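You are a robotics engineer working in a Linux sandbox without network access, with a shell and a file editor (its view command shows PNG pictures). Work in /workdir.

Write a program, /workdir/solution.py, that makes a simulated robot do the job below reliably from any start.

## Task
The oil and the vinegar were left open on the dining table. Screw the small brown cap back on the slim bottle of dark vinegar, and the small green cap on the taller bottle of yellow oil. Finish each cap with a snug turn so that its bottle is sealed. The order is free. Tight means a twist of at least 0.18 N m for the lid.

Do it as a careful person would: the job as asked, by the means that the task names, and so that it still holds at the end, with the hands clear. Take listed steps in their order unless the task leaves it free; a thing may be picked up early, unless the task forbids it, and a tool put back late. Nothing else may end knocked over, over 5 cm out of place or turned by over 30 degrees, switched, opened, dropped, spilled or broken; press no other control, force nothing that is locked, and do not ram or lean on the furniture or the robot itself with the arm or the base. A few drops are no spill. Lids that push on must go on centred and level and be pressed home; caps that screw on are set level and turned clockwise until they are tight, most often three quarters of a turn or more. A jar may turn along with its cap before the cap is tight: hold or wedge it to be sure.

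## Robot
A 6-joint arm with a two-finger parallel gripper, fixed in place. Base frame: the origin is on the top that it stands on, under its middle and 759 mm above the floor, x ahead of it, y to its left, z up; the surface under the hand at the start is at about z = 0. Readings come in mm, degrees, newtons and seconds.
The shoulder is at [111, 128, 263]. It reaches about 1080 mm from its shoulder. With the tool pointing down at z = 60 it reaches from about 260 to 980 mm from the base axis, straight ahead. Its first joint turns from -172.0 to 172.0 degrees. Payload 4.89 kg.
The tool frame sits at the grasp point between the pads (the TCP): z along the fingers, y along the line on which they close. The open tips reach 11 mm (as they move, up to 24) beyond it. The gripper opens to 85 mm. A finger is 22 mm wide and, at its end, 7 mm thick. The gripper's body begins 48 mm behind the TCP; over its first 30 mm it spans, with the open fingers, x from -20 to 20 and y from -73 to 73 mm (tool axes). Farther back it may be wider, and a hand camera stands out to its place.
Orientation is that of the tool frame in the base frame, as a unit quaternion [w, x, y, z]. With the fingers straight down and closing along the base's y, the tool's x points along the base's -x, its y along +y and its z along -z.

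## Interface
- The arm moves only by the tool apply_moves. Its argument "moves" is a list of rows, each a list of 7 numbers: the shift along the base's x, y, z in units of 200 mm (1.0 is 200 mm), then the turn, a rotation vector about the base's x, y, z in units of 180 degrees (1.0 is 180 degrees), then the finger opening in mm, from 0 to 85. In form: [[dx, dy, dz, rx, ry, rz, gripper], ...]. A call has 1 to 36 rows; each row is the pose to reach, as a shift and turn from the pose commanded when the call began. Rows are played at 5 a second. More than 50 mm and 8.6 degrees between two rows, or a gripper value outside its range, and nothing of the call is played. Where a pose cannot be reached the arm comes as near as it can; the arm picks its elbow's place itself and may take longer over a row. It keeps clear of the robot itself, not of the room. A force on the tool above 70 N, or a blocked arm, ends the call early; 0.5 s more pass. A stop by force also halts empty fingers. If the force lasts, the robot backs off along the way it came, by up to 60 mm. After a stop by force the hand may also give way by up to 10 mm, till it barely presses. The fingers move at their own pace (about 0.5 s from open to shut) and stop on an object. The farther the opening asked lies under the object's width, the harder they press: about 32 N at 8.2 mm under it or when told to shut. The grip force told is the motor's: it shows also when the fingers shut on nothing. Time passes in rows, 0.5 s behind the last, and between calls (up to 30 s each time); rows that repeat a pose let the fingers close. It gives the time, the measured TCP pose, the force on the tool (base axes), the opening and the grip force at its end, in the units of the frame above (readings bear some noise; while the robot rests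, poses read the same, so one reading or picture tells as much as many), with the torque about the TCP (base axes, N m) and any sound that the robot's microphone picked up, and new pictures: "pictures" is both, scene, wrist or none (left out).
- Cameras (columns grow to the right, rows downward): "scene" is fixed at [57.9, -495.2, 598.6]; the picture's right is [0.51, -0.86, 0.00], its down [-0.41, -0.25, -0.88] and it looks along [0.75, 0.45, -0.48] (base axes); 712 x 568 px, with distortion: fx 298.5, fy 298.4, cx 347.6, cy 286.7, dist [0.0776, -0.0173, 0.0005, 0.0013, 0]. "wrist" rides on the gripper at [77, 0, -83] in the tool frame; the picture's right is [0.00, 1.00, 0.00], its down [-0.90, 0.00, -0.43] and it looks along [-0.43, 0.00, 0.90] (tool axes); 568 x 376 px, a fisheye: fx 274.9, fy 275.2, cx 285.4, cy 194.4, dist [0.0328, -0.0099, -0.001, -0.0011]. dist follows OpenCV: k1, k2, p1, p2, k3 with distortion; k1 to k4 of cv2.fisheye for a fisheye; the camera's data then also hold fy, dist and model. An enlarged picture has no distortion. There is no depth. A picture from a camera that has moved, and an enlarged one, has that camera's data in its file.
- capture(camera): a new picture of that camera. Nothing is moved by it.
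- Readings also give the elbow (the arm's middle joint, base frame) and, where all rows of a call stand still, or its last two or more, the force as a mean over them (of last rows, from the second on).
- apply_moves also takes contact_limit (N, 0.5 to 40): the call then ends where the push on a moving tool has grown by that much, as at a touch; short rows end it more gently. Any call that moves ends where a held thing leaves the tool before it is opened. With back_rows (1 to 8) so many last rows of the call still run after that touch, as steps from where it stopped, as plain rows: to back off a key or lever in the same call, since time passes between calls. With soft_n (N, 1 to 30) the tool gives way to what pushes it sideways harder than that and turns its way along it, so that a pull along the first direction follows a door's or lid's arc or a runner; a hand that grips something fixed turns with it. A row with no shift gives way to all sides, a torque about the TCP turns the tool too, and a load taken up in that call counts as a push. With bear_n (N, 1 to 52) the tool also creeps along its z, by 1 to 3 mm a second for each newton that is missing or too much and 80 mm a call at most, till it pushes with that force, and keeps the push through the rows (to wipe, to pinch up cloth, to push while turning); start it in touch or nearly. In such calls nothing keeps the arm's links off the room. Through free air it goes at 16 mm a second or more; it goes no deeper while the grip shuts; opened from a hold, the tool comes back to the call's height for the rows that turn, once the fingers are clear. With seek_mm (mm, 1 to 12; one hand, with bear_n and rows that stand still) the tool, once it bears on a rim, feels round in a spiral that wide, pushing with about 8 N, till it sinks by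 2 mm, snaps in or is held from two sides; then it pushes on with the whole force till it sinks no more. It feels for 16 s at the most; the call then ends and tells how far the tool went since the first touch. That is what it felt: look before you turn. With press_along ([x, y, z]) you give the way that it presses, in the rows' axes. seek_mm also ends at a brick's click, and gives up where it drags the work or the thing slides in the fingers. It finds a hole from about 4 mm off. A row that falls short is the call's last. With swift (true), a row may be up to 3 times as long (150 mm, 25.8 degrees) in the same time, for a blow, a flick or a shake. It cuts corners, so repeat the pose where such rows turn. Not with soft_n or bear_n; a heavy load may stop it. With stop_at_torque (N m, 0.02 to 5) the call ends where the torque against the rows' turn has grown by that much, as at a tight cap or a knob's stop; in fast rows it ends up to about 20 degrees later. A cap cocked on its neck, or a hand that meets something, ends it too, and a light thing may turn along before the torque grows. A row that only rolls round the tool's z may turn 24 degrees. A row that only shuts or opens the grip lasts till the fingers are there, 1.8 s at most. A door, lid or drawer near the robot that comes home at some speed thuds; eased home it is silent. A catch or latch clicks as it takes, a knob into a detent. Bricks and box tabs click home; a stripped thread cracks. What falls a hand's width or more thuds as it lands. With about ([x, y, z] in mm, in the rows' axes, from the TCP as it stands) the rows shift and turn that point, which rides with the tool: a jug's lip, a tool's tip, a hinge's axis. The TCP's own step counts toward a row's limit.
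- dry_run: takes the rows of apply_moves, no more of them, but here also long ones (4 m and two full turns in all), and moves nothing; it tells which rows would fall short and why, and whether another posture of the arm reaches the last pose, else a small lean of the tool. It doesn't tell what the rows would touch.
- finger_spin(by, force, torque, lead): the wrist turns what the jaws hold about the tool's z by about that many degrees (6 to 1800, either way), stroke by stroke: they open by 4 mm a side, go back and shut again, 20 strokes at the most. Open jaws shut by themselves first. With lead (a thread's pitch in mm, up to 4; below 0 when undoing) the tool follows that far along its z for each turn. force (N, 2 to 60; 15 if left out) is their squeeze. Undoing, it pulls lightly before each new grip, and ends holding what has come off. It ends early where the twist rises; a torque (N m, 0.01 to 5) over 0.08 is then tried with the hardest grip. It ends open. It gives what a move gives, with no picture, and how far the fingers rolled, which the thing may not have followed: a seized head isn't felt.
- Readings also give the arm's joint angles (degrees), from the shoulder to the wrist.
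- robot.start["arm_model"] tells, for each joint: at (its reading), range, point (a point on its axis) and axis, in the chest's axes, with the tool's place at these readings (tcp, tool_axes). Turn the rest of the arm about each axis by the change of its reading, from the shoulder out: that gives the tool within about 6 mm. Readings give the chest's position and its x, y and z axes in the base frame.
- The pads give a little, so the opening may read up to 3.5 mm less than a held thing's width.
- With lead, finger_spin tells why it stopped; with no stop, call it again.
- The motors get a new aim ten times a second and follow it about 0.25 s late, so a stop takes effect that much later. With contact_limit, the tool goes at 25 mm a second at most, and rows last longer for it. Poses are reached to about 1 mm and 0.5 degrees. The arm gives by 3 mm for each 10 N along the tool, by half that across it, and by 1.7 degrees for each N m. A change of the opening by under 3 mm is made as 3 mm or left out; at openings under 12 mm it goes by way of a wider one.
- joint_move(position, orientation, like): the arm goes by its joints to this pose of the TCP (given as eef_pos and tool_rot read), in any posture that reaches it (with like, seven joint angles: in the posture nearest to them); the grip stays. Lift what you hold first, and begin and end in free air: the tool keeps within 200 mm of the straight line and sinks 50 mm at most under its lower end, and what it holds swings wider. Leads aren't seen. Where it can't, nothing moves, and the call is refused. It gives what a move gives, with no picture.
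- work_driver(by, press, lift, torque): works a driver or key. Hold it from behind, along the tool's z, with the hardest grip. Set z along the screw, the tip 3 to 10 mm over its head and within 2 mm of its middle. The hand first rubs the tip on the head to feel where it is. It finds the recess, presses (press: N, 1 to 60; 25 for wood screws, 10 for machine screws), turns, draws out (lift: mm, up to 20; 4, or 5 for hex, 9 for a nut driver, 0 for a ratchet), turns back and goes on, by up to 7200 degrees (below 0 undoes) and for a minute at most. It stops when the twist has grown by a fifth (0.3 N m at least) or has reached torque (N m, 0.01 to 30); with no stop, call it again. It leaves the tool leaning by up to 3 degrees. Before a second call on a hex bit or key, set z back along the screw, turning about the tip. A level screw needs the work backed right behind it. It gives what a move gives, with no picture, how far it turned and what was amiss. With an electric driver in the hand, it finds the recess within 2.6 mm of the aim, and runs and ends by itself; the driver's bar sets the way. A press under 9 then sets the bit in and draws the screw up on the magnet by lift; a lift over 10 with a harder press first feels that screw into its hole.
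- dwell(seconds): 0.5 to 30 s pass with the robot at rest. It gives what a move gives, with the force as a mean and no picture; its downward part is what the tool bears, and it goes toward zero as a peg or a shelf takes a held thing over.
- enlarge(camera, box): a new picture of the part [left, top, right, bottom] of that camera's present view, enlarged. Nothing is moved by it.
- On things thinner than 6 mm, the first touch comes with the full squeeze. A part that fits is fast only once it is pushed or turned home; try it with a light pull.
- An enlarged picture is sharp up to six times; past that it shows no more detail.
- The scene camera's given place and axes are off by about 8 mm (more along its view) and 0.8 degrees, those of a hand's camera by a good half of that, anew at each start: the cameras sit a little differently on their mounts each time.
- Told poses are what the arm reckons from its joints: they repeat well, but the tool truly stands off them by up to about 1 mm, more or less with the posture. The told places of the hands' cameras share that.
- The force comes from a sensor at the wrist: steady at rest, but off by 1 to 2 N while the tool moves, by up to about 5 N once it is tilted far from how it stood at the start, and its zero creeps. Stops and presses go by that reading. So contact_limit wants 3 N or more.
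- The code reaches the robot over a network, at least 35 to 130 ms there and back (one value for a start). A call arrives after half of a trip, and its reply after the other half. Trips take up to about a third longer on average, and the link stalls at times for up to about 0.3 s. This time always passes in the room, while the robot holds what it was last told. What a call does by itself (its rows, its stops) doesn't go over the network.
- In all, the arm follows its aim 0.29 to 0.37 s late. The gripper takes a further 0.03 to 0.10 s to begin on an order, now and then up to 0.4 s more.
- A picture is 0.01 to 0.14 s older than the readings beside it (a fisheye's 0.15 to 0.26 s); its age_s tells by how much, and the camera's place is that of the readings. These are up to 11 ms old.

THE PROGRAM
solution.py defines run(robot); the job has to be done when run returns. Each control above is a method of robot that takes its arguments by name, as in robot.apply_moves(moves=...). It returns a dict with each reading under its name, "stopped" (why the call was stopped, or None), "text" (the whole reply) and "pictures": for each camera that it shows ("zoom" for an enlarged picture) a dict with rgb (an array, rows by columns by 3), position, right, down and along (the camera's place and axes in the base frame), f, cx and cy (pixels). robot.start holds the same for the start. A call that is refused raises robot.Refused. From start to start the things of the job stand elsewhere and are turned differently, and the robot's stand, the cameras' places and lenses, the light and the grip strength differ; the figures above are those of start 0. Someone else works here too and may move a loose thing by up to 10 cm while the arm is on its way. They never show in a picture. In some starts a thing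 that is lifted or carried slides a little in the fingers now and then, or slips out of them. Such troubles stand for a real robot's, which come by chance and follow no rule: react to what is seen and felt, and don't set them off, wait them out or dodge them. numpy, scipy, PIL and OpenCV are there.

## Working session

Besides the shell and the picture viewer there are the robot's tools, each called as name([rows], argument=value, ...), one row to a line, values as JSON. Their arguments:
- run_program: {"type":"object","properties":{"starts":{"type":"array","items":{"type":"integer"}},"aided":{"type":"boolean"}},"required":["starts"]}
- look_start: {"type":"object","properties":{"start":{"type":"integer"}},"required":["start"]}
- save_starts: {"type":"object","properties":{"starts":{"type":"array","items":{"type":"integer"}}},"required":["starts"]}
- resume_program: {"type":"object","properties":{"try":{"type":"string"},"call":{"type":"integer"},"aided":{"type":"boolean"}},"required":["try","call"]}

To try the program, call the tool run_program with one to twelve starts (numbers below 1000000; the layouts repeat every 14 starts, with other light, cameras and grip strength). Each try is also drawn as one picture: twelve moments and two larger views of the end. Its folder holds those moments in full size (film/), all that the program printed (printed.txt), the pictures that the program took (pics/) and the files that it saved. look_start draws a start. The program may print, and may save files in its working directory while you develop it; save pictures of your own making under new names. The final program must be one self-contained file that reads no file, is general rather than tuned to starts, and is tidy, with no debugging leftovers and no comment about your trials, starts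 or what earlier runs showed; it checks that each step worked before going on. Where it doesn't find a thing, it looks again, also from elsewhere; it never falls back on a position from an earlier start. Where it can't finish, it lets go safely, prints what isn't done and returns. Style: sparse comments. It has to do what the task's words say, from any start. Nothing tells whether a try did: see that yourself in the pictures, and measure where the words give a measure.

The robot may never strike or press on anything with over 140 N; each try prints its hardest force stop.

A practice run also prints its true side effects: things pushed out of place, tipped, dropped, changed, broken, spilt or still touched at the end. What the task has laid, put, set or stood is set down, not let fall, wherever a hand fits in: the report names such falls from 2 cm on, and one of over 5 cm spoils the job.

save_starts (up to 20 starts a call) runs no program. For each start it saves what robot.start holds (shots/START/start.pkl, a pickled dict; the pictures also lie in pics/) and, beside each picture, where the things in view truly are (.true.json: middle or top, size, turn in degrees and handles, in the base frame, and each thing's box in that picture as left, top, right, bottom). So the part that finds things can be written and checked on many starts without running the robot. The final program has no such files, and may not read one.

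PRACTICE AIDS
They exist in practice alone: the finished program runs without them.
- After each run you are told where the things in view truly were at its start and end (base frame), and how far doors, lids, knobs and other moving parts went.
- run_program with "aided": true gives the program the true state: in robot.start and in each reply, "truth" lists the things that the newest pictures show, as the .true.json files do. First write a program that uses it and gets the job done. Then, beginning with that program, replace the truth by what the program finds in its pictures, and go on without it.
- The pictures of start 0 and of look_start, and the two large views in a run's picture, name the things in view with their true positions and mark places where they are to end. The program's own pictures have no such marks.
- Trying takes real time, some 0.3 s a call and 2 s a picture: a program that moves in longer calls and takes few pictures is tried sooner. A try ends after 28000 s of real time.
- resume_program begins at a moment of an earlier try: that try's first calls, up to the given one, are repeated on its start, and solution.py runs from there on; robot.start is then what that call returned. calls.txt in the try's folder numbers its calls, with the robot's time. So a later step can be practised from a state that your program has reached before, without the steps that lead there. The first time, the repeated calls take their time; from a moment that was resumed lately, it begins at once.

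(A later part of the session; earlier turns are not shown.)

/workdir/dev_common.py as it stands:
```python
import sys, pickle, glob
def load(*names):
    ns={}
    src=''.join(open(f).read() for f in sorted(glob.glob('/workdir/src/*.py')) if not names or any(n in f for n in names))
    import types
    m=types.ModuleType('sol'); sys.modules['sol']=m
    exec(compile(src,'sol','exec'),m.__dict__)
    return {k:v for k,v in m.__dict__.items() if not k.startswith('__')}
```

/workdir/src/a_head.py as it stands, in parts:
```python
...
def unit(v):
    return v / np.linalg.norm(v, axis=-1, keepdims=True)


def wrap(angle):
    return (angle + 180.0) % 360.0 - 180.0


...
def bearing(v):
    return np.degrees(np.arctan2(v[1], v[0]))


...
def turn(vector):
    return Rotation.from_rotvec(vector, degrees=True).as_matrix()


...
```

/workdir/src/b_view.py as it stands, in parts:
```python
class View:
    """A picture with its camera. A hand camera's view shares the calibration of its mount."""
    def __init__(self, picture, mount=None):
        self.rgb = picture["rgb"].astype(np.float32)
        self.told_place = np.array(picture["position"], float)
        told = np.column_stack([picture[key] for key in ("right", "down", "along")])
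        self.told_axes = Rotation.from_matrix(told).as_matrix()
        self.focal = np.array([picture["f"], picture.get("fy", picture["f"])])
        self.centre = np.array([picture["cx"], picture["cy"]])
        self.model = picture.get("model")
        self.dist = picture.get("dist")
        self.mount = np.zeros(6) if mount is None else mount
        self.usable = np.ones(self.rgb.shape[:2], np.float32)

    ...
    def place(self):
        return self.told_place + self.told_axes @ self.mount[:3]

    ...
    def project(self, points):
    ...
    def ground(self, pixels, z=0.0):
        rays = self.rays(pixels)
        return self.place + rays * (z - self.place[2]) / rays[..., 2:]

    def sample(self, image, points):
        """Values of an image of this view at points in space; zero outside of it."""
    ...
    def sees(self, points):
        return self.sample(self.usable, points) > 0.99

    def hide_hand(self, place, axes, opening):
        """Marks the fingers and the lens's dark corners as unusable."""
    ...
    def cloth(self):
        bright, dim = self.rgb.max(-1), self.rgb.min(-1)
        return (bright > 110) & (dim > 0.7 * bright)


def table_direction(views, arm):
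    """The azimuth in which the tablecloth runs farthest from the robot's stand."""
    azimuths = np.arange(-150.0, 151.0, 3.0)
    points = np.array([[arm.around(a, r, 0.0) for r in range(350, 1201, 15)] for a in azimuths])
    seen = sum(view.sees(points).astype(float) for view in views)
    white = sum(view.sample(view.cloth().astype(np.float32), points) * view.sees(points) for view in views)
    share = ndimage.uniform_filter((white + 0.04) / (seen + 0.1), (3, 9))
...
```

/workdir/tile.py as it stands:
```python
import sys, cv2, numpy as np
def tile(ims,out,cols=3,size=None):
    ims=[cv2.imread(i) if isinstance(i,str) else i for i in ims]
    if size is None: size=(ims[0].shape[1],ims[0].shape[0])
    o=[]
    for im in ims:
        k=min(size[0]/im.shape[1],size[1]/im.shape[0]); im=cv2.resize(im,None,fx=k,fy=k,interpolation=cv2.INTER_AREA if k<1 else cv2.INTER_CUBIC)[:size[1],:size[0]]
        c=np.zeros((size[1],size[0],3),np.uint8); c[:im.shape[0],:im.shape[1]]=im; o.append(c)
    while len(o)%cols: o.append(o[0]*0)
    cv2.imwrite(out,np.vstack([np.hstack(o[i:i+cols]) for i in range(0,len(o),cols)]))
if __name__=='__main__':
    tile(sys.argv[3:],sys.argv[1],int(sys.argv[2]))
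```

View /workdir/v/a.png

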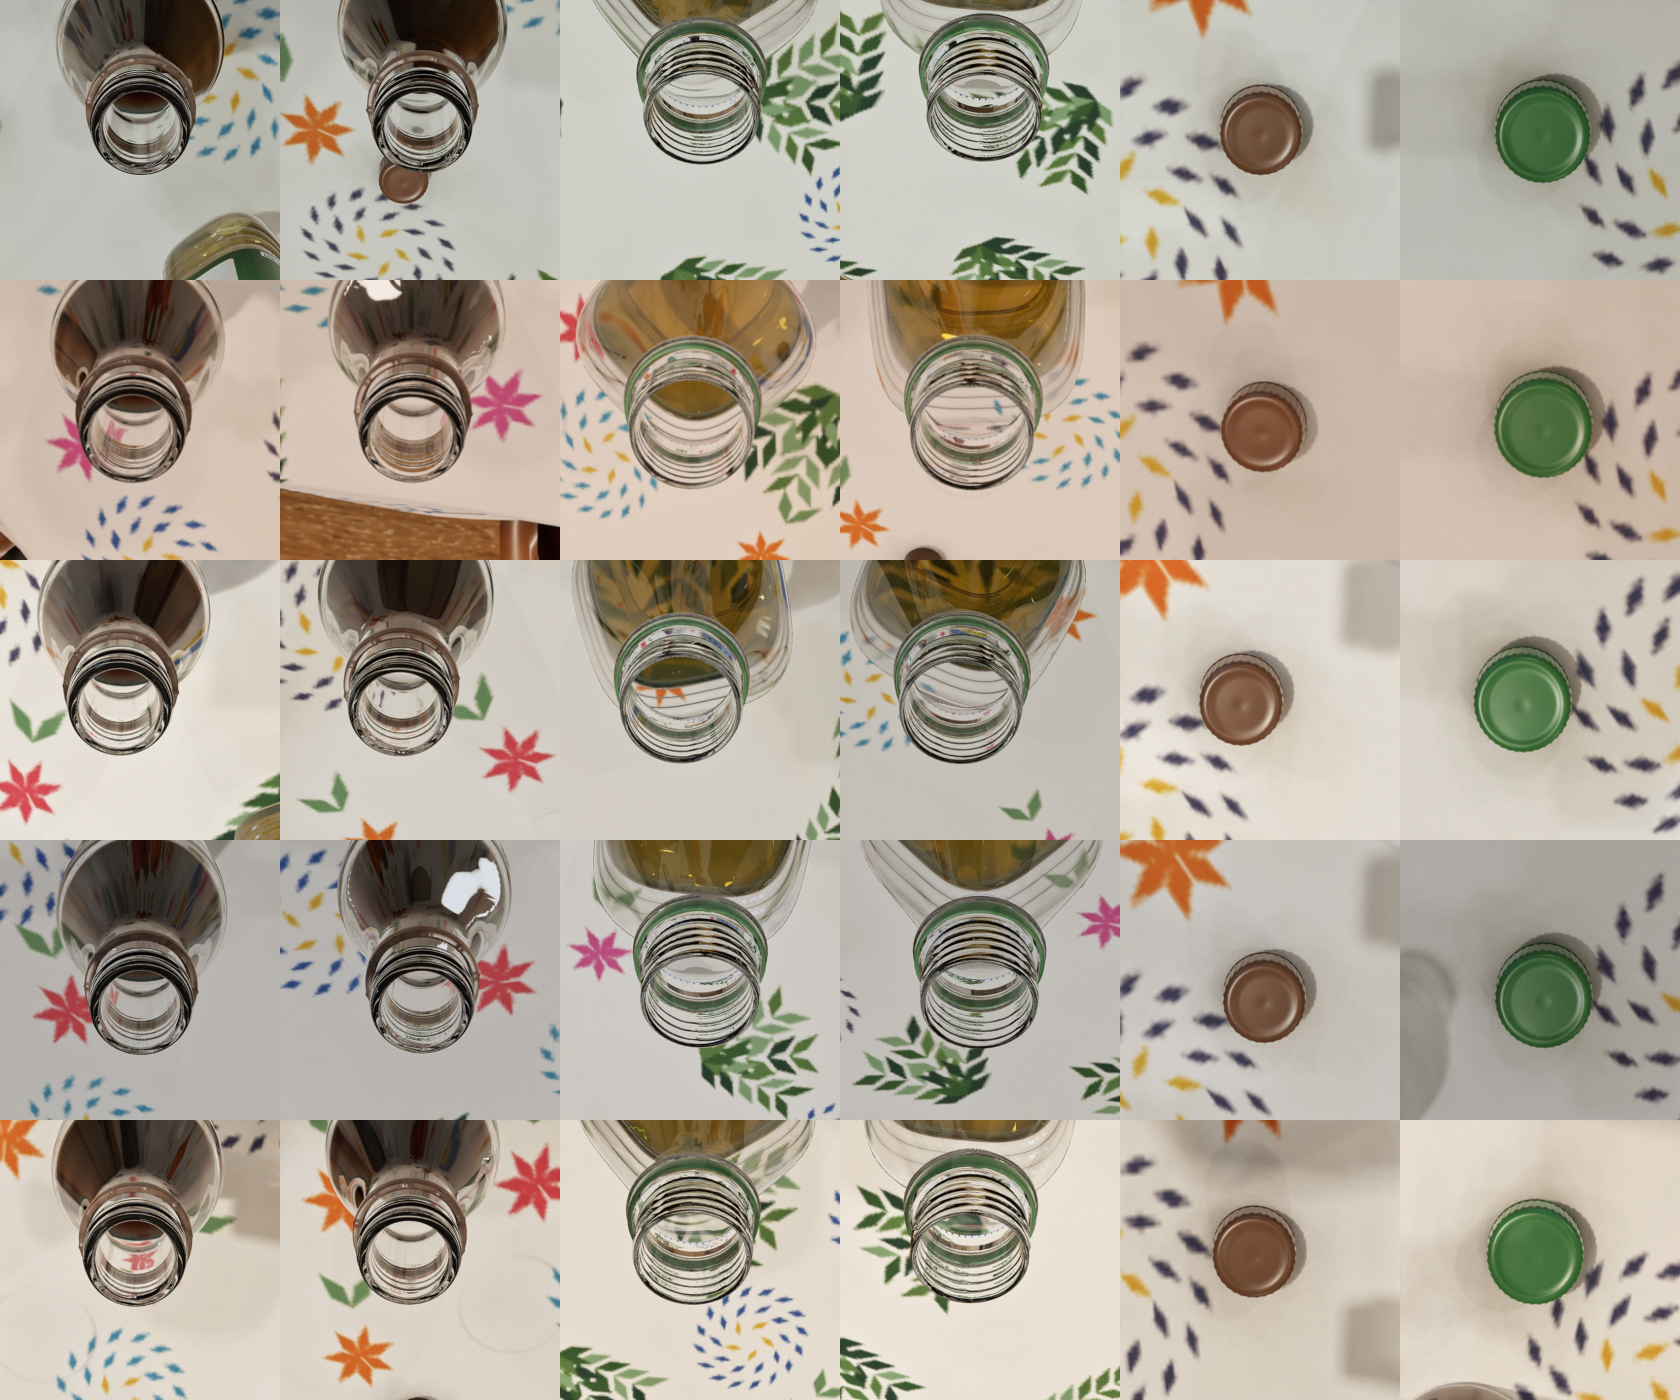

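```bash
cd /workdir; cat > src/d_calib.py <<'E'

def plane(centre, half, step, z):
    """A square grid of points, with x along its columns."""
    ticks = np.arange(-half, half + step / 2, step)
    x, y = np.meshgrid(centre[0] + ticks, centre[1] + ticks)
    return np.dstack([x, y, np.full_like(x, z)])


def vertex(before, middle, after):
    return 0.5 * (before - after) / min(before - 2 * middle + after, -1e-9)


def peak(score):
    """Column, row and height of the highest point, to a fraction of a cell."""
    inner = score[1:-1, 1:-1]
    row, column = np.add(np.unravel_index(np.argmax(inner), inner.shape), 1)
    shift = np.clip([vertex(*score[row, column - 1:column + 2]), vertex(*score[row - 1:row + 2, column])], -1, 1)
    return np.array([column, row]) + shift, score[row, column]


def cloth_matches(first, second, step=2.0, size=15, reach=10):
    """Pixels of two views that show the same spots of the tablecloth's print."""
    middle = (first.place + second.place) / 2
    grid = plane(middle, 1.1 * min(first.place[2], second.place[2]) + 100, step, 0.0)
    images = [cv2.GaussianBlur(np.log(v.sample(v.rgb.min(-1), grid) + 40), (0, 0), 1.0) for v in (first, second)]
    good = first.sees(grid) & second.sees(grid)
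    good = ndimage.minimum_filter(good, 2 * (size + reach) + 3, mode="constant")
    for view in (first, second):
        good &= cv2.blur(view.sample(view.cloth().astype(np.float32), grid), (2 * size, 2 * size)) > 0.6
    corners = cv2.goodFeaturesToTrack(images[0], 60, 0.03, size, mask=good.astype(np.uint8), blockSize=size)
    pairs = []
    for x, y in [] if corners is None else corners[:, 0].astype(int):
        wide = size + reach
        score = cv2.matchTemplate(images[1][y - wide:y + wide + 1, x - wide:x + wide + 1],
                                  images[0][y - size:y + size + 1, x - size:x + size + 1], cv2.TM_CCOEFF_NORMED)
        found, height = peak(score)
        if height > 0.88:
            pairs.append([first.project(grid[y, x]), second.project(grid[y, x] + at((found - reach) * step, 0))])
    return np.array(pairs).reshape(-1, 2, 2)


def calibrate(mount, matches):
    """Sets the hand camera's offset on its mount so that all views agree about the tablecloth."""
    def misfit(values):
        mount[:] = values
        gaps = [(a.ground(pixels[:, 0]) - b.ground(pixels[:, 1]))[:, :2].ravel() for a, b, pixels in matches]
        return np.concatenate([*gaps, values[:3] / 5.0, values[3:] / 0.5])

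    mount[:] = least_squares(misfit, mount.copy(), loss="cauchy", f_scale=0.7, diff_step=None).x

E
cat > dev_data.py <<'E'
from dev_common import *
globals().update(load())
import itertools
def dataset(f):
    D=pickle.load(open(f,'rb')); mount=np.zeros(6)
    for d in D:
        v=View(d['pic'],mount); v.hide_hand(d['place'],d['axes'],d['opening']); d['v']=v
        if 'zoom' in d: d['z']=View(d['zoom'],mount)
    return D,mount
def calib(D,mount,tags=('survey',)):
    vs=[d['v'] for d in D if d['tag'] in tags]
    m=[(a,b,cloth_matches(a,b)) for a,b in itertools.combinations(vs,2)]
    m=[x for x in m if len(x[2])]
    calibrate(mount,m)
    e=np.concatenate([np.linalg.norm(a.ground(p[:,0])-b.ground(p[:,1]),axis=1) for a,b,p in m])
    return len(e),np.median(e).round(2)
E
cat > t_cal.py <<'E'
from dev_data import *
import time
np.set_printoptions(precision=2,suppress=True)
M={}
for f in sorted(glob.glob('runs/009*/data.pkl')):
    D,mount=dataset(f); t=time.time()
    print(f[9:16],calib(D,mount),mount,round(time.time()-t,1))
    print('       ',calib(D,mount),mount)
    print('       ',calib(D,mount,('survey','brown','green')),mount); M[f]=mount.copy()
pickle.dump(M,open('mounts.pkl','wb'))
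E
python3 t_cal.py
```

```text
start14 (164, np.float64(0.38)) [ 0.7   7.08 -7.95 -0.25 -0.03 -0.09] 1.8
        (178, np.float64(0.39)) [ 0.71  7.01 -8.01 -0.26 -0.03 -0.09]
        (574, np.float64(0.35)) [ 0.65  7.15 -8.34 -0.25 -0.03 -0.09]
start15 (187, np.float64(0.35)) [ 4.56  0.79  3.12  0.19 -0.49 -0.08] 1.6
        (185, np.float64(0.32)) [ 4.62  0.67  3.15  0.18 -0.5  -0.08]
        (555, np.float64(0.45)) [ 4.27  0.61  2.6   0.17 -0.47 -0.09]
start16 (225, np.float64(0.46)) [ 4.16  0.7  -2.01 -0.36  0.57 -0.37] 1.7
        (236, np.float64(0.41)) [ 4.11  0.84 -2.05 -0.35  0.57 -0.37]
        (772, np.float64(0.49)) [ 3.49  0.33 -0.94 -0.38  0.62 -0.34]
start17 (180, np.float64(0.43)) [ 2.21 -1.88 -4.28  0.13 -0.36 -0.27] 1.9
        (183, np.float64(0.42)) [ 2.29 -2.02 -4.35  0.12 -0.37 -0.28]
        (636, np.float64(0.52)) [ 1.87 -2.1  -3.21  0.13 -0.35 -0.21]
start18 (180, np.float64(0.57)) [ 3.55  2.09 -3.38 -0.44  0.05 -0.05] 2.1
        (191, np.float64(0.56)) [ 3.52  1.98 -3.46 -0.45  0.05 -0.05]
        (551, np.float64(0.64)) [ 2.81  1.67 -3.27 -0.48  0.1  -0.06]
start19 (145, np.float64(0.16)) [ 6.    0.45 -6.17  0.31  0.25  0.01] 1.9
        (154, np.float64(0.14)) [ 6.    0.46 -6.21  0.31  0.25  0.  ]
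        (459, np.float64(0.41)) [ 5.37  0.27 -6.23  0.29  0.3   0.03]
start20 (213, np.float64(0.32)) [-3.47 -1.69 -0.69 -0.3   0.07 -0.03] 1.7
        (216, np.float64(0.29)) [-3.5  -1.76 -0.65 -0.31  0.07 -0.04]
        (692, np.float64(0.38)) [-3.41 -2.29  0.07 -0.34  0.07 -0.04]
```

```bash
cd /workdir; cat > t_neck0.py <<'E'
from dev_data import *
from tile import tile
M=pickle.load(open('mounts.pkl','rb'))
out={'vinegar':[],'oil':[]}
for f in M:
    D,mount=dataset(f); mount[:]=M[f]
    for d in D:
        if d['tag'] in out:
            n=d['tag']; top={'vinegar':233,'oil':273}[n]; c=at(d['truth'][n],top); z=d['z']
            e=unit(at(z.place-c,0)); s=np.cross(UP,e)
            t=np.arange(-30,30.01,0.15); a,b=np.meshgrid(t,-t)
            ims=[z.sample(z.rgb,c+a[...,None]*s+b[...,None]*e+dz*UP)[:,:,::-1].astype(np.uint8) for dz in (0,-15.5)]
            out[n].append(ims)
ims=[]
for n in out:
    for k in (0,1):
        for im in (out[n][0][k],out[n][4][k],out[n][11][k],np.mean([o[k] for o in out[n]],0).astype(np.uint8)):
            im=im.copy()
            for r in range(-25,26,5): cv2.line(im,(200+int(r/.15),196),(200+int(r/.15),204),(0,0,255)); cv2.line(im,(196,200+int(r/.15)),(204,200+int(r/.15)),(0,0,255))
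            ims.append(im)
tile(ims,'v/a.png',4,(360,360))
E
python3 t_neck0.py
```

```text
(no output)
```

View /workdir/v/a.png

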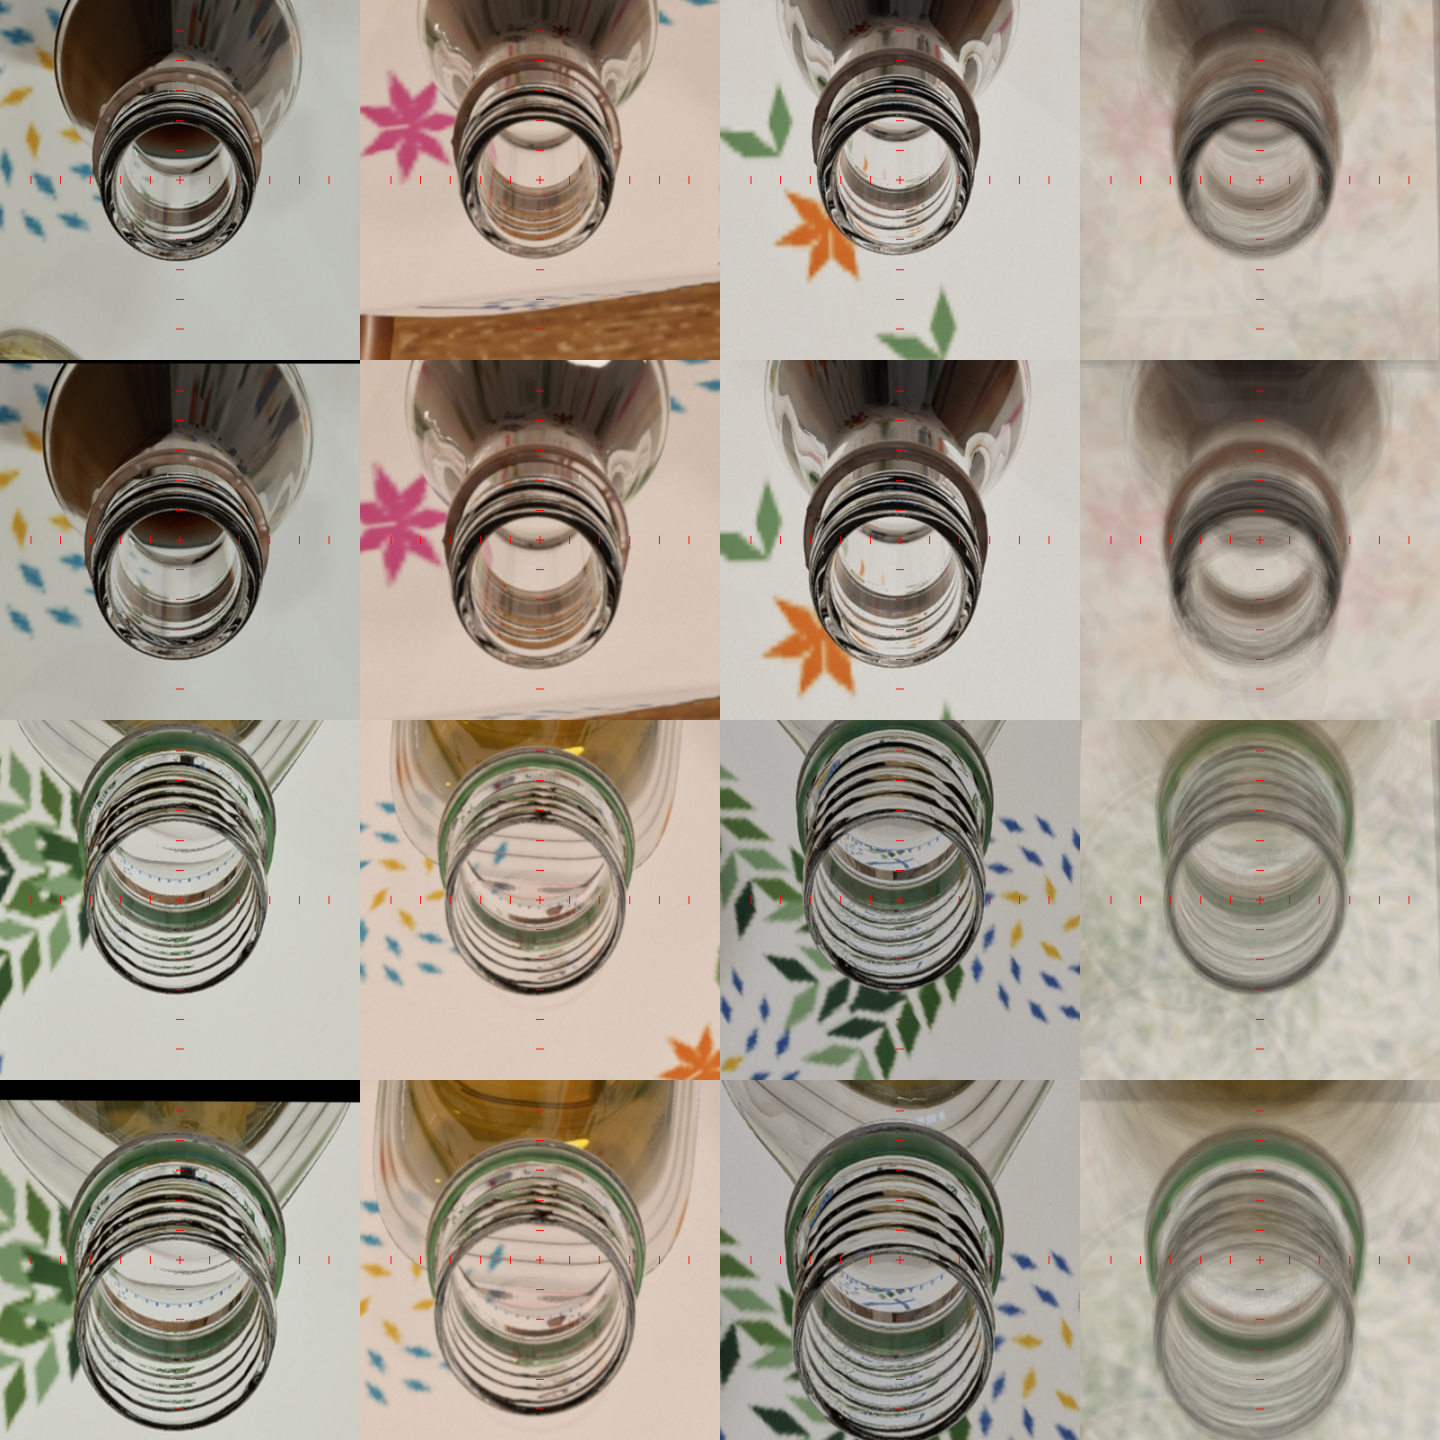

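```bash
cd /workdir
python3 - <<'E'
s=open('src/b_view.py').read()
s=s.replace('''        return (bright > 110) & (dim > 0.7 * bright)
''','''        return (bright > 110) & (dim > 0.7 * bright)

    def white(self):
        """The tablecloth's colour in this picture."""
        pixels = self.rgb[self.cloth() & (self.usable > 0)]
        if len(pixels) < 500:
            return np.full(3, 200.0, np.float32)
        return np.median(pixels[pixels[:, 1] >= np.median(pixels[:, 1])], axis=0)
''')
open('src/b_view.py','w').write(s)
E
cat > t_col.py <<'E'
from dev_data import *
from tile import tile
np.set_printoptions(precision=2,suppress=True,linewidth=200)
M=pickle.load(open('mounts.pkl','rb'))
S={}; ims=[]
for f in M:
    D,mount=dataset(f); mount[:]=M[f]; T=D[-1]['truth']
    for d in D:
        if d['tag']!='survey': continue
        v=d['v']; n=v.rgb/v.white()
        if f[14:16] in('15','17','20'): ims.append(np.clip(n*220,0,255)[:,:,::-1].astype(np.uint8))
        for k,zs in (('vinegar',range(30,200,30)),('oil',range(30,230,30)),('green',[14]),('brown',[14])):
            for z in zs:
                g=plane(T[k],8,4,z).reshape(-1,3); ok=v.sees(g)
                S.setdefault((k,z),[]).append(v.sample(n,g)[ok])
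for k,s in S.items():
    s=np.vstack(s); L=s.max(1); c=s/L[:,None]
    print(k,'L',np.percentile(L,[5,50,95]),'R',np.percentile(c[:,0],[5,50,95]),'G',np.percentile(c[:,1],[5,50,95]),'B',np.percentile(c[:,2],[5,50,95]))
tile(ims,'v/a.png',4,(426,282))
E
python3 t_col.py
```

```text
('vinegar', 30) L [0.15 0.35 0.74] R [1. 1. 1.] G [0.67 0.89 0.96] B [0.39 0.79 0.91]
('vinegar', 60) L [0.12 0.26 0.59] R [1. 1. 1.] G [0.62 0.88 0.95] B [0.35 0.77 0.88]
('vinegar', 90) L [0.09 0.2  0.31] R [1. 1. 1.] G [0.62 0.87 0.94] B [0.39 0.75 0.87]
('vinegar', 120) L [0.07 0.15 0.43] R [1. 1. 1.] G [0.58 0.82 0.94] B [0.36 0.69 0.87]
('vinegar', 150) L [0.09 0.2  0.62] R [1. 1. 1.] G [0.51 0.81 0.95] B [0.32 0.68 0.9 ]
('vinegar', 180) L [0.17 0.59 0.98] R [1. 1. 1.] G [0.76 0.93 0.99] B [0.59 0.85 1.  ]
('oil', 30) L [0.37 0.63 0.94] R [0.61 0.99 1.  ] G [0.81 0.99 1.  ] B [0.47 0.72 1.  ]
('oil', 60) L [0.41 0.58 0.92] R [0.61 1.   1.  ] G [0.78 0.98 1.  ] B [0.41 0.63 1.  ]
('oil', 90) L [0.33 0.54 0.7 ] R [0.91 1.   1.  ] G [0.74 0.83 1.  ] B [0.26 0.48 0.87]
('oil', 120) L [0.39 0.54 0.66] R [1. 1. 1.] G [0.72 0.78 0.89] B [0.2  0.4  0.63]
('oil', 150) L [0.37 0.53 0.68] R [1. 1. 1.] G [0.73 0.77 0.97] B [0.17 0.3  0.9 ]
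('oil', 180) L [0.38 0.55 0.75] R [0.9 1.  1. ] G [0.74 0.8  0.99] B [0.19 0.35 1.  ]
('oil', 210) L [0.45 0.75 1.  ] R [0.9 1.  1. ] G [0.76 0.98 1.  ] B [0.24 0.93 1.  ]
('green', 14) L [0.39 0.52 0.69] R [0.52 0.6  0.78] G [1. 1. 1.] B [0.51 0.58 0.73]
('brown', 14) L [0.47 0.52 0.64] R [1. 1. 1.] G [0.65 0.7  0.82] B [0.44 0.52 0.71]
```

View /workdir/v/a.png

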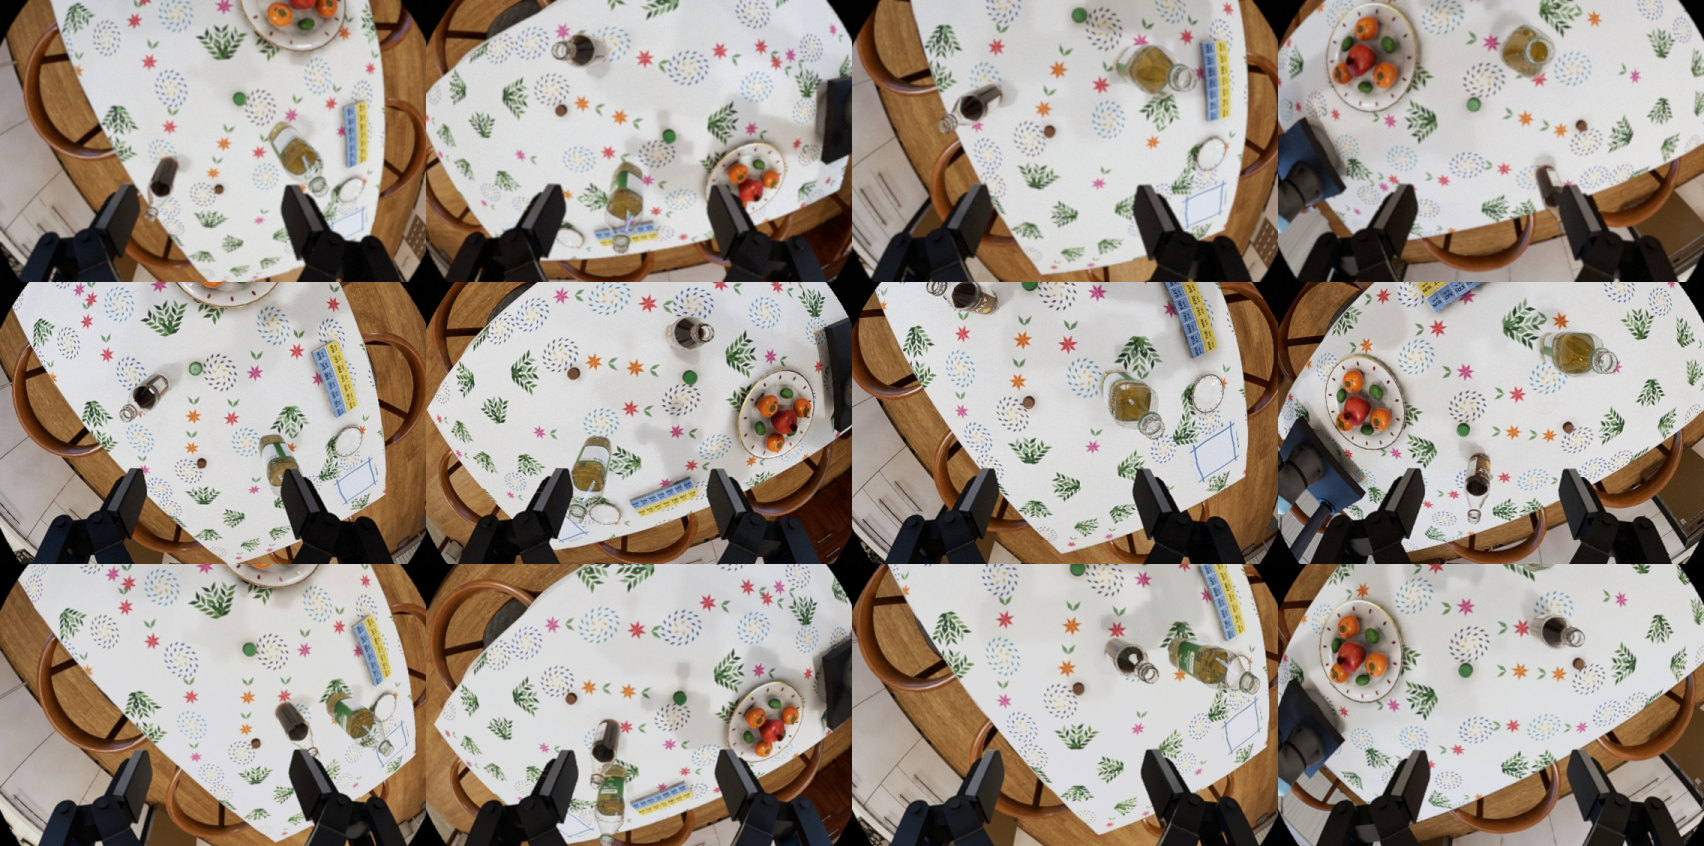

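```bash
cd /workdir; cat > src/e_find.py <<'E'

def band(value, low, high, soft):
    """One between low and high, fading to zero within soft outside."""
    return np.clip(np.minimum(value - low, high - value) / soft + 1, 0, 1).astype(np.float32)


@dataclass(frozen=True)
class Colour:
    """Ranges of hue, saturation and value, with the tablecloth as white."""
    hue: tuple
    saturation: tuple
    value: tuple

    def match(self, view, white=None):
        white = view.white() if white is None else white
        hue, saturation, value = cv2.split(cv2.cvtColor(view.rgb / white, cv2.COLOR_RGB2HSV))
        middle, half = np.mean(self.hue), np.ptp(self.hue) / 2
        return (band(wrap(hue - middle), -half, half, 6) * band(saturation, *self.saturation, 0.08)
                * band(value, *self.value, 0.1))


@dataclass(frozen=True)
class Cap:
    name: str
    colour: Colour
    radius: float
    height: float = 18.0

    @property
    def patch(self):
        """Height and radius of the patch of colour that is seen from above."""
        return 12.0, self.radius


@dataclass(frozen=True)
class Bottle:
    name: str
    colour: Colour
    patch: tuple
    cap: Cap
    top: float
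    rim: tuple
    collar: float
    outline: tuple


GREEN = Cap("green cap", Colour((105, 150), (0.2, 0.75), (0.15, 0.8)), 18.5)
BROWN = Cap("brown cap", Colour((8, 29), (0.2, 0.66), (0.15, 0.72)), 16.0)
VINEGAR = Bottle("vinegar bottle", Colour((-180, 180), (0, 1), (0, 0.28)), patch=(125.0, 28.0), cap=BROWN,
                 top=233.0, rim=(10.0, 12.7), collar=14.5, outline=((0, 33), (150, 33), (200, 17), (238, 17)))
OIL = Bottle("oil bottle", Colour((37, 58), (0.4, 1), (0.25, 0.75)), patch=(155.0, 40.0), cap=GREEN,
             top=273.0, rim=(13.6, 15.1), collar=16.8, outline=((0, 50), (205, 50), (250, 20), (278, 20)))


def disc(inner, outer, step):
    reach = int(outer / step) + 1
    radius = step * np.hypot(*np.mgrid[-reach:reach + 1, -reach:reach + 1])
    kernel = band(radius, inner + step / 2 if inner else -step, outer - step / 2, step)
    return kernel / kernel.sum()


def spot(thing, views, centre, half, step=4.0):
    """Likely places of a thing on the table, the best first, by its patch of colour."""
    z, radius = thing.patch
    grid, floor = plane(centre, half, step, z), plane(centre, half, step, 0.0)
    core, around = disc(0, 0.8 * radius, step), disc(1.4 * radius, 2.0 * radius, step)
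    score = weight = cloth = seen = 0.0
    for view in views:
        match = view.sample(thing.colour.match(view), grid)
        visible = cv2.filter2D(view.sees(grid).astype(np.float32), -1, core) > 0.95
        score = score + visible * (cv2.filter2D(match, -1, core) - 1.5 * cv2.filter2D(match, -1, around))
        weight = weight + visible
        visible = view.sees(floor)
        cloth = cloth + visible * view.sample(view.cloth().astype(np.float32), floor)
        seen = seen + visible
    near = disc(0, 70, step)
    on_table = cv2.filter2D(cloth, -1, near) / (cv2.filter2D(seen.astype(np.float32), -1, near) + 0.05)
    score = score / (weight + 0.4) * band(on_table, 0.4, 9, 0.15)
    tops = (score == ndimage.maximum_filter(score, int(60 / step))) & (score > 0.15)
    order = np.argsort(-score[tops])
    return list(zip(grid[tops][order, :2], score[tops][order]))


def slopes(image, step, blur, level):
    """The gradient of an image, with all clear edges about equally strong."""
    smooth = cv2.GaussianBlur(image, (0, 0), blur / step)
    dy, dx = np.gradient(smooth, step)
    scale = np.hypot(dx, dy) + level
    return dx / scale, dy / scale


def arc(radius, step, middle=0.0, half=180.0):
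    """Kernel of a thin arc around a bearing, and the directions out of its centre."""
    reach = int(radius / step) + 3
    y, x = step * np.mgrid[-reach:reach + 1, -reach:reach + 1]
    distance = np.hypot(x, y) + 1e-6
    kernel = band(distance, radius, radius, 1.5 * step) * (np.abs(wrap(np.degrees(np.arctan2(y, x)) - middle)) <= half)
    return kernel / kernel.sum(), x / distance, y / distance


def edge_score(gradient, radius, step, middle=0.0, half=180.0):
    """How well an arc at each place follows an edge that rises outwards."""
    kernel, x, y = arc(radius, step, middle, half)
    return cv2.filter2D(gradient[0], -1, kernel * x) + cv2.filter2D(gradient[1], -1, kernel * y)


def find_mouth(bottle, view, white, guess, step=0.2):
    """The axis of an open neck in an enlarged view, by its dark rim and its coloured collar."""
    grid = plane(guess, 45, step, bottle.top)
    near = bearing(view.place - at(guess, 0))
    gradient = slopes(np.log(view.sample(view.rgb.max(-1), grid) + 20), step, 0.25, 0.4)
    inner = -edge_score(gradient, bottle.rim[0], step)
    outer = edge_score(gradient, bottle.rim[1], step, near + 180, 80)
    tint = view.sample(bottle.cap.colour.match(view, white), grid - 17 * UP)
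    collar = cv2.filter2D(tint, -1, arc(bottle.collar, step, near, 75)[0])
    score = inner + outer + 0.5 * collar
    found, height = peak(score * view.sees(grid))
    column, row = np.round(found).astype(int)
    return grid[0, 0, :2] + found * step, (height, inner[row, column], outer[row, column], collar[row, column]), score

E
cat > t_find.py <<'E'
from dev_data import *
np.set_printoptions(precision=2,suppress=True,linewidth=200)
M=pickle.load(open('mounts.pkl','rb'))
TH=dict(vinegar=VINEGAR,oil=OIL,green=GREEN,brown=BROWN)
for f in M:
    D,mount=dataset(f); mount[:]=M[f]; T=D[-1]['truth']
    vs=[d['v'] for d in D if d['tag']=='survey']; c=np.mean([T[k] for k in T],0)
    o=f[14:16]
    for k,th in TH.items():
        r=spot(th,vs,c,700)
        o+=f" | {k} {np.linalg.norm(r[0][0]-T[k][:2]):.0f} {r[0][1]:.2f} {r[1][1] if len(r)>1 else 0:.2f}"
    print(o)
    for k in ('vinegar','oil'):
        o='     '+k[:3]
        for d in D:
            if d['tag']==k:
                xy,q,s=find_mouth(TH[k],d['z'],d['v'].white(),np.array(T[k][:2])+[3,-4])
                tops=np.sort(s[(s==ndimage.maximum_filter(s,11))])[::-1]
                o+=f" | {xy-T[k][:2]} {np.array(q)} {tops[1]:.2f}"
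        print(o)
E
python3 t_find.py
```

```text
14 | vinegar 2 0.79 0.61 | oil 3 0.86 0.00 | green 2 0.88 0.57 | brown 2 0.87 0.45
     vin | [0.77 0.39] [1.24 0.63 0.12 0.97] 0.53 | [ 0.62 -1.39] [1.46 0.53 0.52 0.81] 0.61 | [0.43 0.56] [1.33 0.23 0.61 0.99] 0.62
     oil | [0.78 0.03] [1.49 0.48 0.7  0.6 ] 0.60 | [ 0.96 -0.8 ] [1.53 0.51 0.61 0.82] 0.68 | [0.65 0.85] [1.47 0.38 0.75 0.67] 0.95
15 | vinegar 4 0.74 0.54 | oil 5 0.76 0.00 | green 2 0.88 0.51 | brown 0 0.91 0.47
     vin | [-0.24  0.67] [1.39 0.25 0.65 0.97] 0.68 | [0.46 0.51] [1.25 0.23 0.62 0.81] 0.72 | [-1.13 -0.05] [1.4  0.33 0.59 0.96] 0.69
     oil | [-0.67 -0.27] [1.02 0.36 0.32 0.68] 0.58 | [-0.21  0.93] [1.41 0.49 0.56 0.72] 0.48 | [-0.82 -0.84] [1.08 0.48 0.27 0.65] 0.52
16 | vinegar 1 0.70 0.40 | oil 8 0.67 0.00 | green 3 0.87 0.60 | brown 3 0.91 0.41
     vin | [ 0.22 -0.06] [1.5  0.3  0.7  0.99] 0.71 | [ 0.2  -0.48] [1.48 0.43 0.57 0.97] 0.72 | [-0.33  0.34] [1.38 0.24 0.65 0.97] 0.58
     oil | [-0.72  0.59] [1.31 0.35 0.53 0.85] 0.53 | [ 0.13 -0.57] [1.31 0.32 0.72 0.54] 0.45 | [-1.44 -0.34] [1.32 0.41 0.45 0.91] 0.47
17 | vinegar 2 0.81 0.34 | oil 2 0.81 0.00 | green 0 0.85 0.62 | brown 4 0.89 0.47
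     vin | [ 0.79 -0.41] [1.49 0.33 0.69 0.93] 0.60 | [ 0.45 -1.18] [1.43 0.38 0.63 0.83] 0.63 | [-0.15  0.68] [1.48 0.42 0.59 0.93] 0.63
     oil | [0.2  0.41] [1.61 0.51 0.69 0.82] 0.50 | [ 0.76 -0.76] [1.59 0.47 0.74 0.76] 0.95 | [-0.58  0.74] [1.42 0.43 0.57 0.85] 0.50
18 | vinegar 9 0.77 0.51 | oil 1 0.81 0.00 | green 3 0.87 0.55 | brown 1 0.89 0.38
     vin | [-0.14  1.39] [1.44 0.34 0.62 0.98] 0.66 | [0.01 0.73] [1.53 0.43 0.65 0.89] 0.67 | [-1.24  1.41] [1.64 0.48 0.66 1.  ] 0.67
     oil | [0.34 1.2 ] [1.48 0.43 0.77 0.56] 0.57 | [0.53 0.23] [1.37 0.45 0.56 0.71] 0.66 | [-0.53  0.86] [1.28 0.3  0.57 0.82] 0.46
19 | vinegar 6 0.57 0.39 | oil 3 0.80 0.26 | green 5 0.69 0.56 | brown 1 0.90 0.42
     vin | [0.6  0.09] [1.49 0.37 0.62 0.99] 0.58 | [ 0.25 -0.24] [1.36 0.33 0.59 0.87] 0.62 | [0.87 0.78] [1.45 0.38 0.58 0.99] 0.63
     oil | [0.78 0.6 ] [1.54 0.62 0.5  0.83] 0.50 | [-0.1  -0.29] [1.39 0.35 0.64 0.82] 0.54 | [0.34 1.08] [1.57 0.59 0.55 0.85] 0.59
20 | vinegar 4 0.72 0.54 | oil 17 0.78 0.00 | green 2 0.88 0.59 | brown 1 0.91 0.42
     vin | [-0.66  0.81] [1.47 0.38 0.59 1.  ] 0.72 | [0.03 1.62] [1.45 0.4  0.57 0.95] 0.52 | [-0.58 -0.54] [1.52 0.4  0.62 1.  ] 0.50
     oil | [-1.09  0.33] [1.69 0.59 0.64 0.91] 0.56 | [-0.14  1.32] [1.59 0.44 0.7  0.9 ] 0.61 | [-0.49 -0.36] [1.7  0.57 0.67 0.92] 0.56
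```

```bash
cd /workdir; cat > t_zoom.py <<'E'
from dev_data import *
np.set_printoptions(precision=2,suppress=True,linewidth=200)
for f in sorted(glob.glob('runs/009*/data.pkl'))[:5]:
    D,mount=dataset(f); o=[]
    for d in D:
        if 'z' not in d: continue
        v,z=d['v'],d['z']
        c=v.project(z.ground(np.array([284.,284.]))); h=int(284*275/z.focal[0]*0.8)
        x,y=np.round(c).astype(int)
        yy,xx=np.mgrid[y-h:y+h+1,x-h:x+h+1]
        a=z.sample(cv2.GaussianBlur(z.rgb[...,1],(0,0),z.focal[0]/275*0.8),v.ground(np.dstack([xx,yy]).astype(float)))
        b=v.rgb[y-h:y+h+1,x-h:x+h+1,1].copy()
        W=np.eye(2,3,dtype=np.float32); cc,W=cv2.findTransformECC(a,b,W,cv2.MOTION_TRANSLATION)
        o.append(W[:,2])
    print(np.array(o).T, {k:d['pic'][k] for k in ('f','cx','cy','fy')})
E
python3 t_zoom.py
```

```text
[[-0.45 -0.55 -0.61 -0.42 -0.54 -0.59 -0.73 -0.54 -0.52 -0.3 ]
 [-0.6  -0.55 -0.64 -0.61 -0.54 -0.59 -0.57 -0.27 -0.37 -0.4 ]] {'f': 274.9, 'cx': 285.4, 'cy': 194.4, 'fy': 275.2}
[[-0.47 -0.61 -0.52 -0.53 -0.61 -0.72 -0.64 -0.69 -0.62 -0.38]
 [-0.58 -0.52 -0.63 -0.53 -0.62 -0.66 -0.59 -0.63 -0.31 -0.43]] {'f': 274.9, 'cx': 285.4, 'cy': 194.4, 'fy': 275.2}
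[[-0.58 -0.53 -0.56 -0.53 -0.48 -0.57 -0.71 -0.5  -0.55 -0.46]
 [-0.64 -0.71 -0.62 -0.55 -0.55 -0.56 -0.54 -0.28 -0.39 -0.5 ]] {'f': 274.9, 'cx': 285.4, 'cy': 194.4, 'fy': 275.2}
[[-0.64 -0.57 -0.51 -0.51 -0.55 -0.6  -0.76 -0.51 -0.44 -0.38]
 [-0.64 -0.65 -0.61 -0.52 -0.46 -0.55 -0.6  -0.14 -0.36 -0.52]] {'f': 274.9, 'cx': 285.4, 'cy': 194.4, 'fy': 275.2}
[[-0.6  -0.54 -0.54 -0.46 -0.65 -0.46 -0.76 -0.67 -0.67 -0.4 ]
 [-0.59 -0.62 -0.63 -0.59 -0.58 -0.53 -0.71 -0.32 -0.47 -0.26]] {'f': 274.9, 'cx': 285.4, 'cy': 194.4, 'fy': 275.2}
```

```bash
cd /workdir; sed -i 's/self.centre = np.array(\[picture\["cx"\], picture\["cy"\]\])/self.centre = np.array([picture["cx"], picture["cy"]]) - 0.5/' src/b_view.py
cat > t_cal.py <<'E'
from dev_data import *
np.set_printoptions(precision=2,suppress=True)
M={}; TH=dict(vinegar=VINEGAR,oil=OIL)
for f in sorted(glob.glob('runs/009*/data.pkl')):
    D,mount=dataset(f); T=D[-1]['truth']
    for tags in (('survey',),('survey','brown','green','oil','vinegar')):
        o=f"{f[14:16]} {calib(D,mount,tags)[1]} {mount}"
        for k in TH:
            e=np.array([find_mouth(TH[k],d['z'],d['v'].white(),np.array(T[k][:2]))[0]-T[k][:2] for d in D if d['tag']==k])
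            dl=e[2]-e[1]; e0=np.array([dl[1],-dl[0]])/1.53; az=bearing(D[[d['tag'] for d in D].index(k)]['axes'][:,0])+180
            o+=f" | mean {e.mean(0)} bias {(turn(-az*UP)@at(e0,0))[:2]}"
        print(o)
    M[f]=mount.copy()
pickle.dump(M,open('mounts.pkl','wb'))
E
python3 t_cal.py
```

```text
14 0.41 [ 0.6   6.61 -7.85 -0.18 -0.12 -0.12] | mean [0.14 0.2 ] bias [-0.25  0.88] | mean [0.22 0.54] bias [-0.55  0.77]
14 0.35 [ 0.5   6.89 -8.34 -0.16 -0.13 -0.11] | mean [0.15 0.03] bias [0.   0.78] | mean [0.33 0.26] bias [-0.16  0.65]
15 0.34 [ 4.42  0.46  3.26  0.27 -0.58 -0.09] | mean [-0.5  -0.07] bias [0.19 0.73] | mean [-0.53 -0.32] bias [-0.12  1.09]
15 0.48 [ 4.17  0.1   2.88  0.23 -0.57 -0.09] | mean [-0.46 -0.34] bias [-0.07  0.5 ] | mean [-0.36 -0.58] bias [-0.36  0.87]
16 0.44 [ 4.02  0.35 -1.91 -0.28  0.48 -0.38] | mean [-0.06  0.08] bias [0.22 0.6 ] | mean [-0.83  0.08] bias [-0.19  1.07]
16 0.49 [ 3.33 -0.1  -0.99 -0.31  0.53 -0.34] | mean [-0.55 -0.16] bias [-0.3   0.16] | mean [-1.2  -0.26] bias [-0.73  0.71]
17 0.44 [ 2.03 -2.24 -4.15  0.21 -0.45 -0.27] | mean [ 0.17 -0.17] bias [0.21 1.06] | mean [0.06 0.09] bias [0.48 1.11]
17 0.52 [ 1.35 -2.66 -3.38  0.19 -0.41 -0.17] | mean [-0.4  -0.23] bias [-0.23  0.51] | mean [-0.62 -0.17] bias [-0.17  0.45]
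18 0.51 [ 3.42  1.7  -3.24 -0.37 -0.04 -0.06] | mean [-0.55  1.44] bias [-0.42  1.14] | mean [-0.02  1.07] bias [-0.52  1.01]
18 0.63 [ 2.61  1.3  -3.57 -0.41  0.01 -0.05] | mean [-1.    1.15] bias [-0.72  0.5 ] | mean [-0.45  0.77] bias [-0.72  0.37]
19 0.17 [ 5.81  0.08 -6.18  0.39  0.16 -0.  ] | mean [0.55 0.58] bias [0.06 0.61] | mean [0.37 0.88] bias [-0.25  0.94]
19 0.4 [ 5.54 -0.14 -6.19  0.36  0.18  0.03] | mean [0.35 0.67] bias [-0.12  0.4 ] | mean [0.2 1. ] bias [-0.41  0.71]
20 0.31 [-3.78 -2.02 -0.48 -0.22 -0.   -0.05] | mean [-0.01  0.5 ] bias [-0.11  0.92] | mean [-0.18  0.43] bias [0.14 0.6 ]
20 0.46 [-3.39 -2.15 -0.17 -0.22 -0.06 -0.01] | mean [-0.21  0.37] bias [-0.4   1.08] | mean [-0.34  0.25] bias [-0.15  0.77]
```

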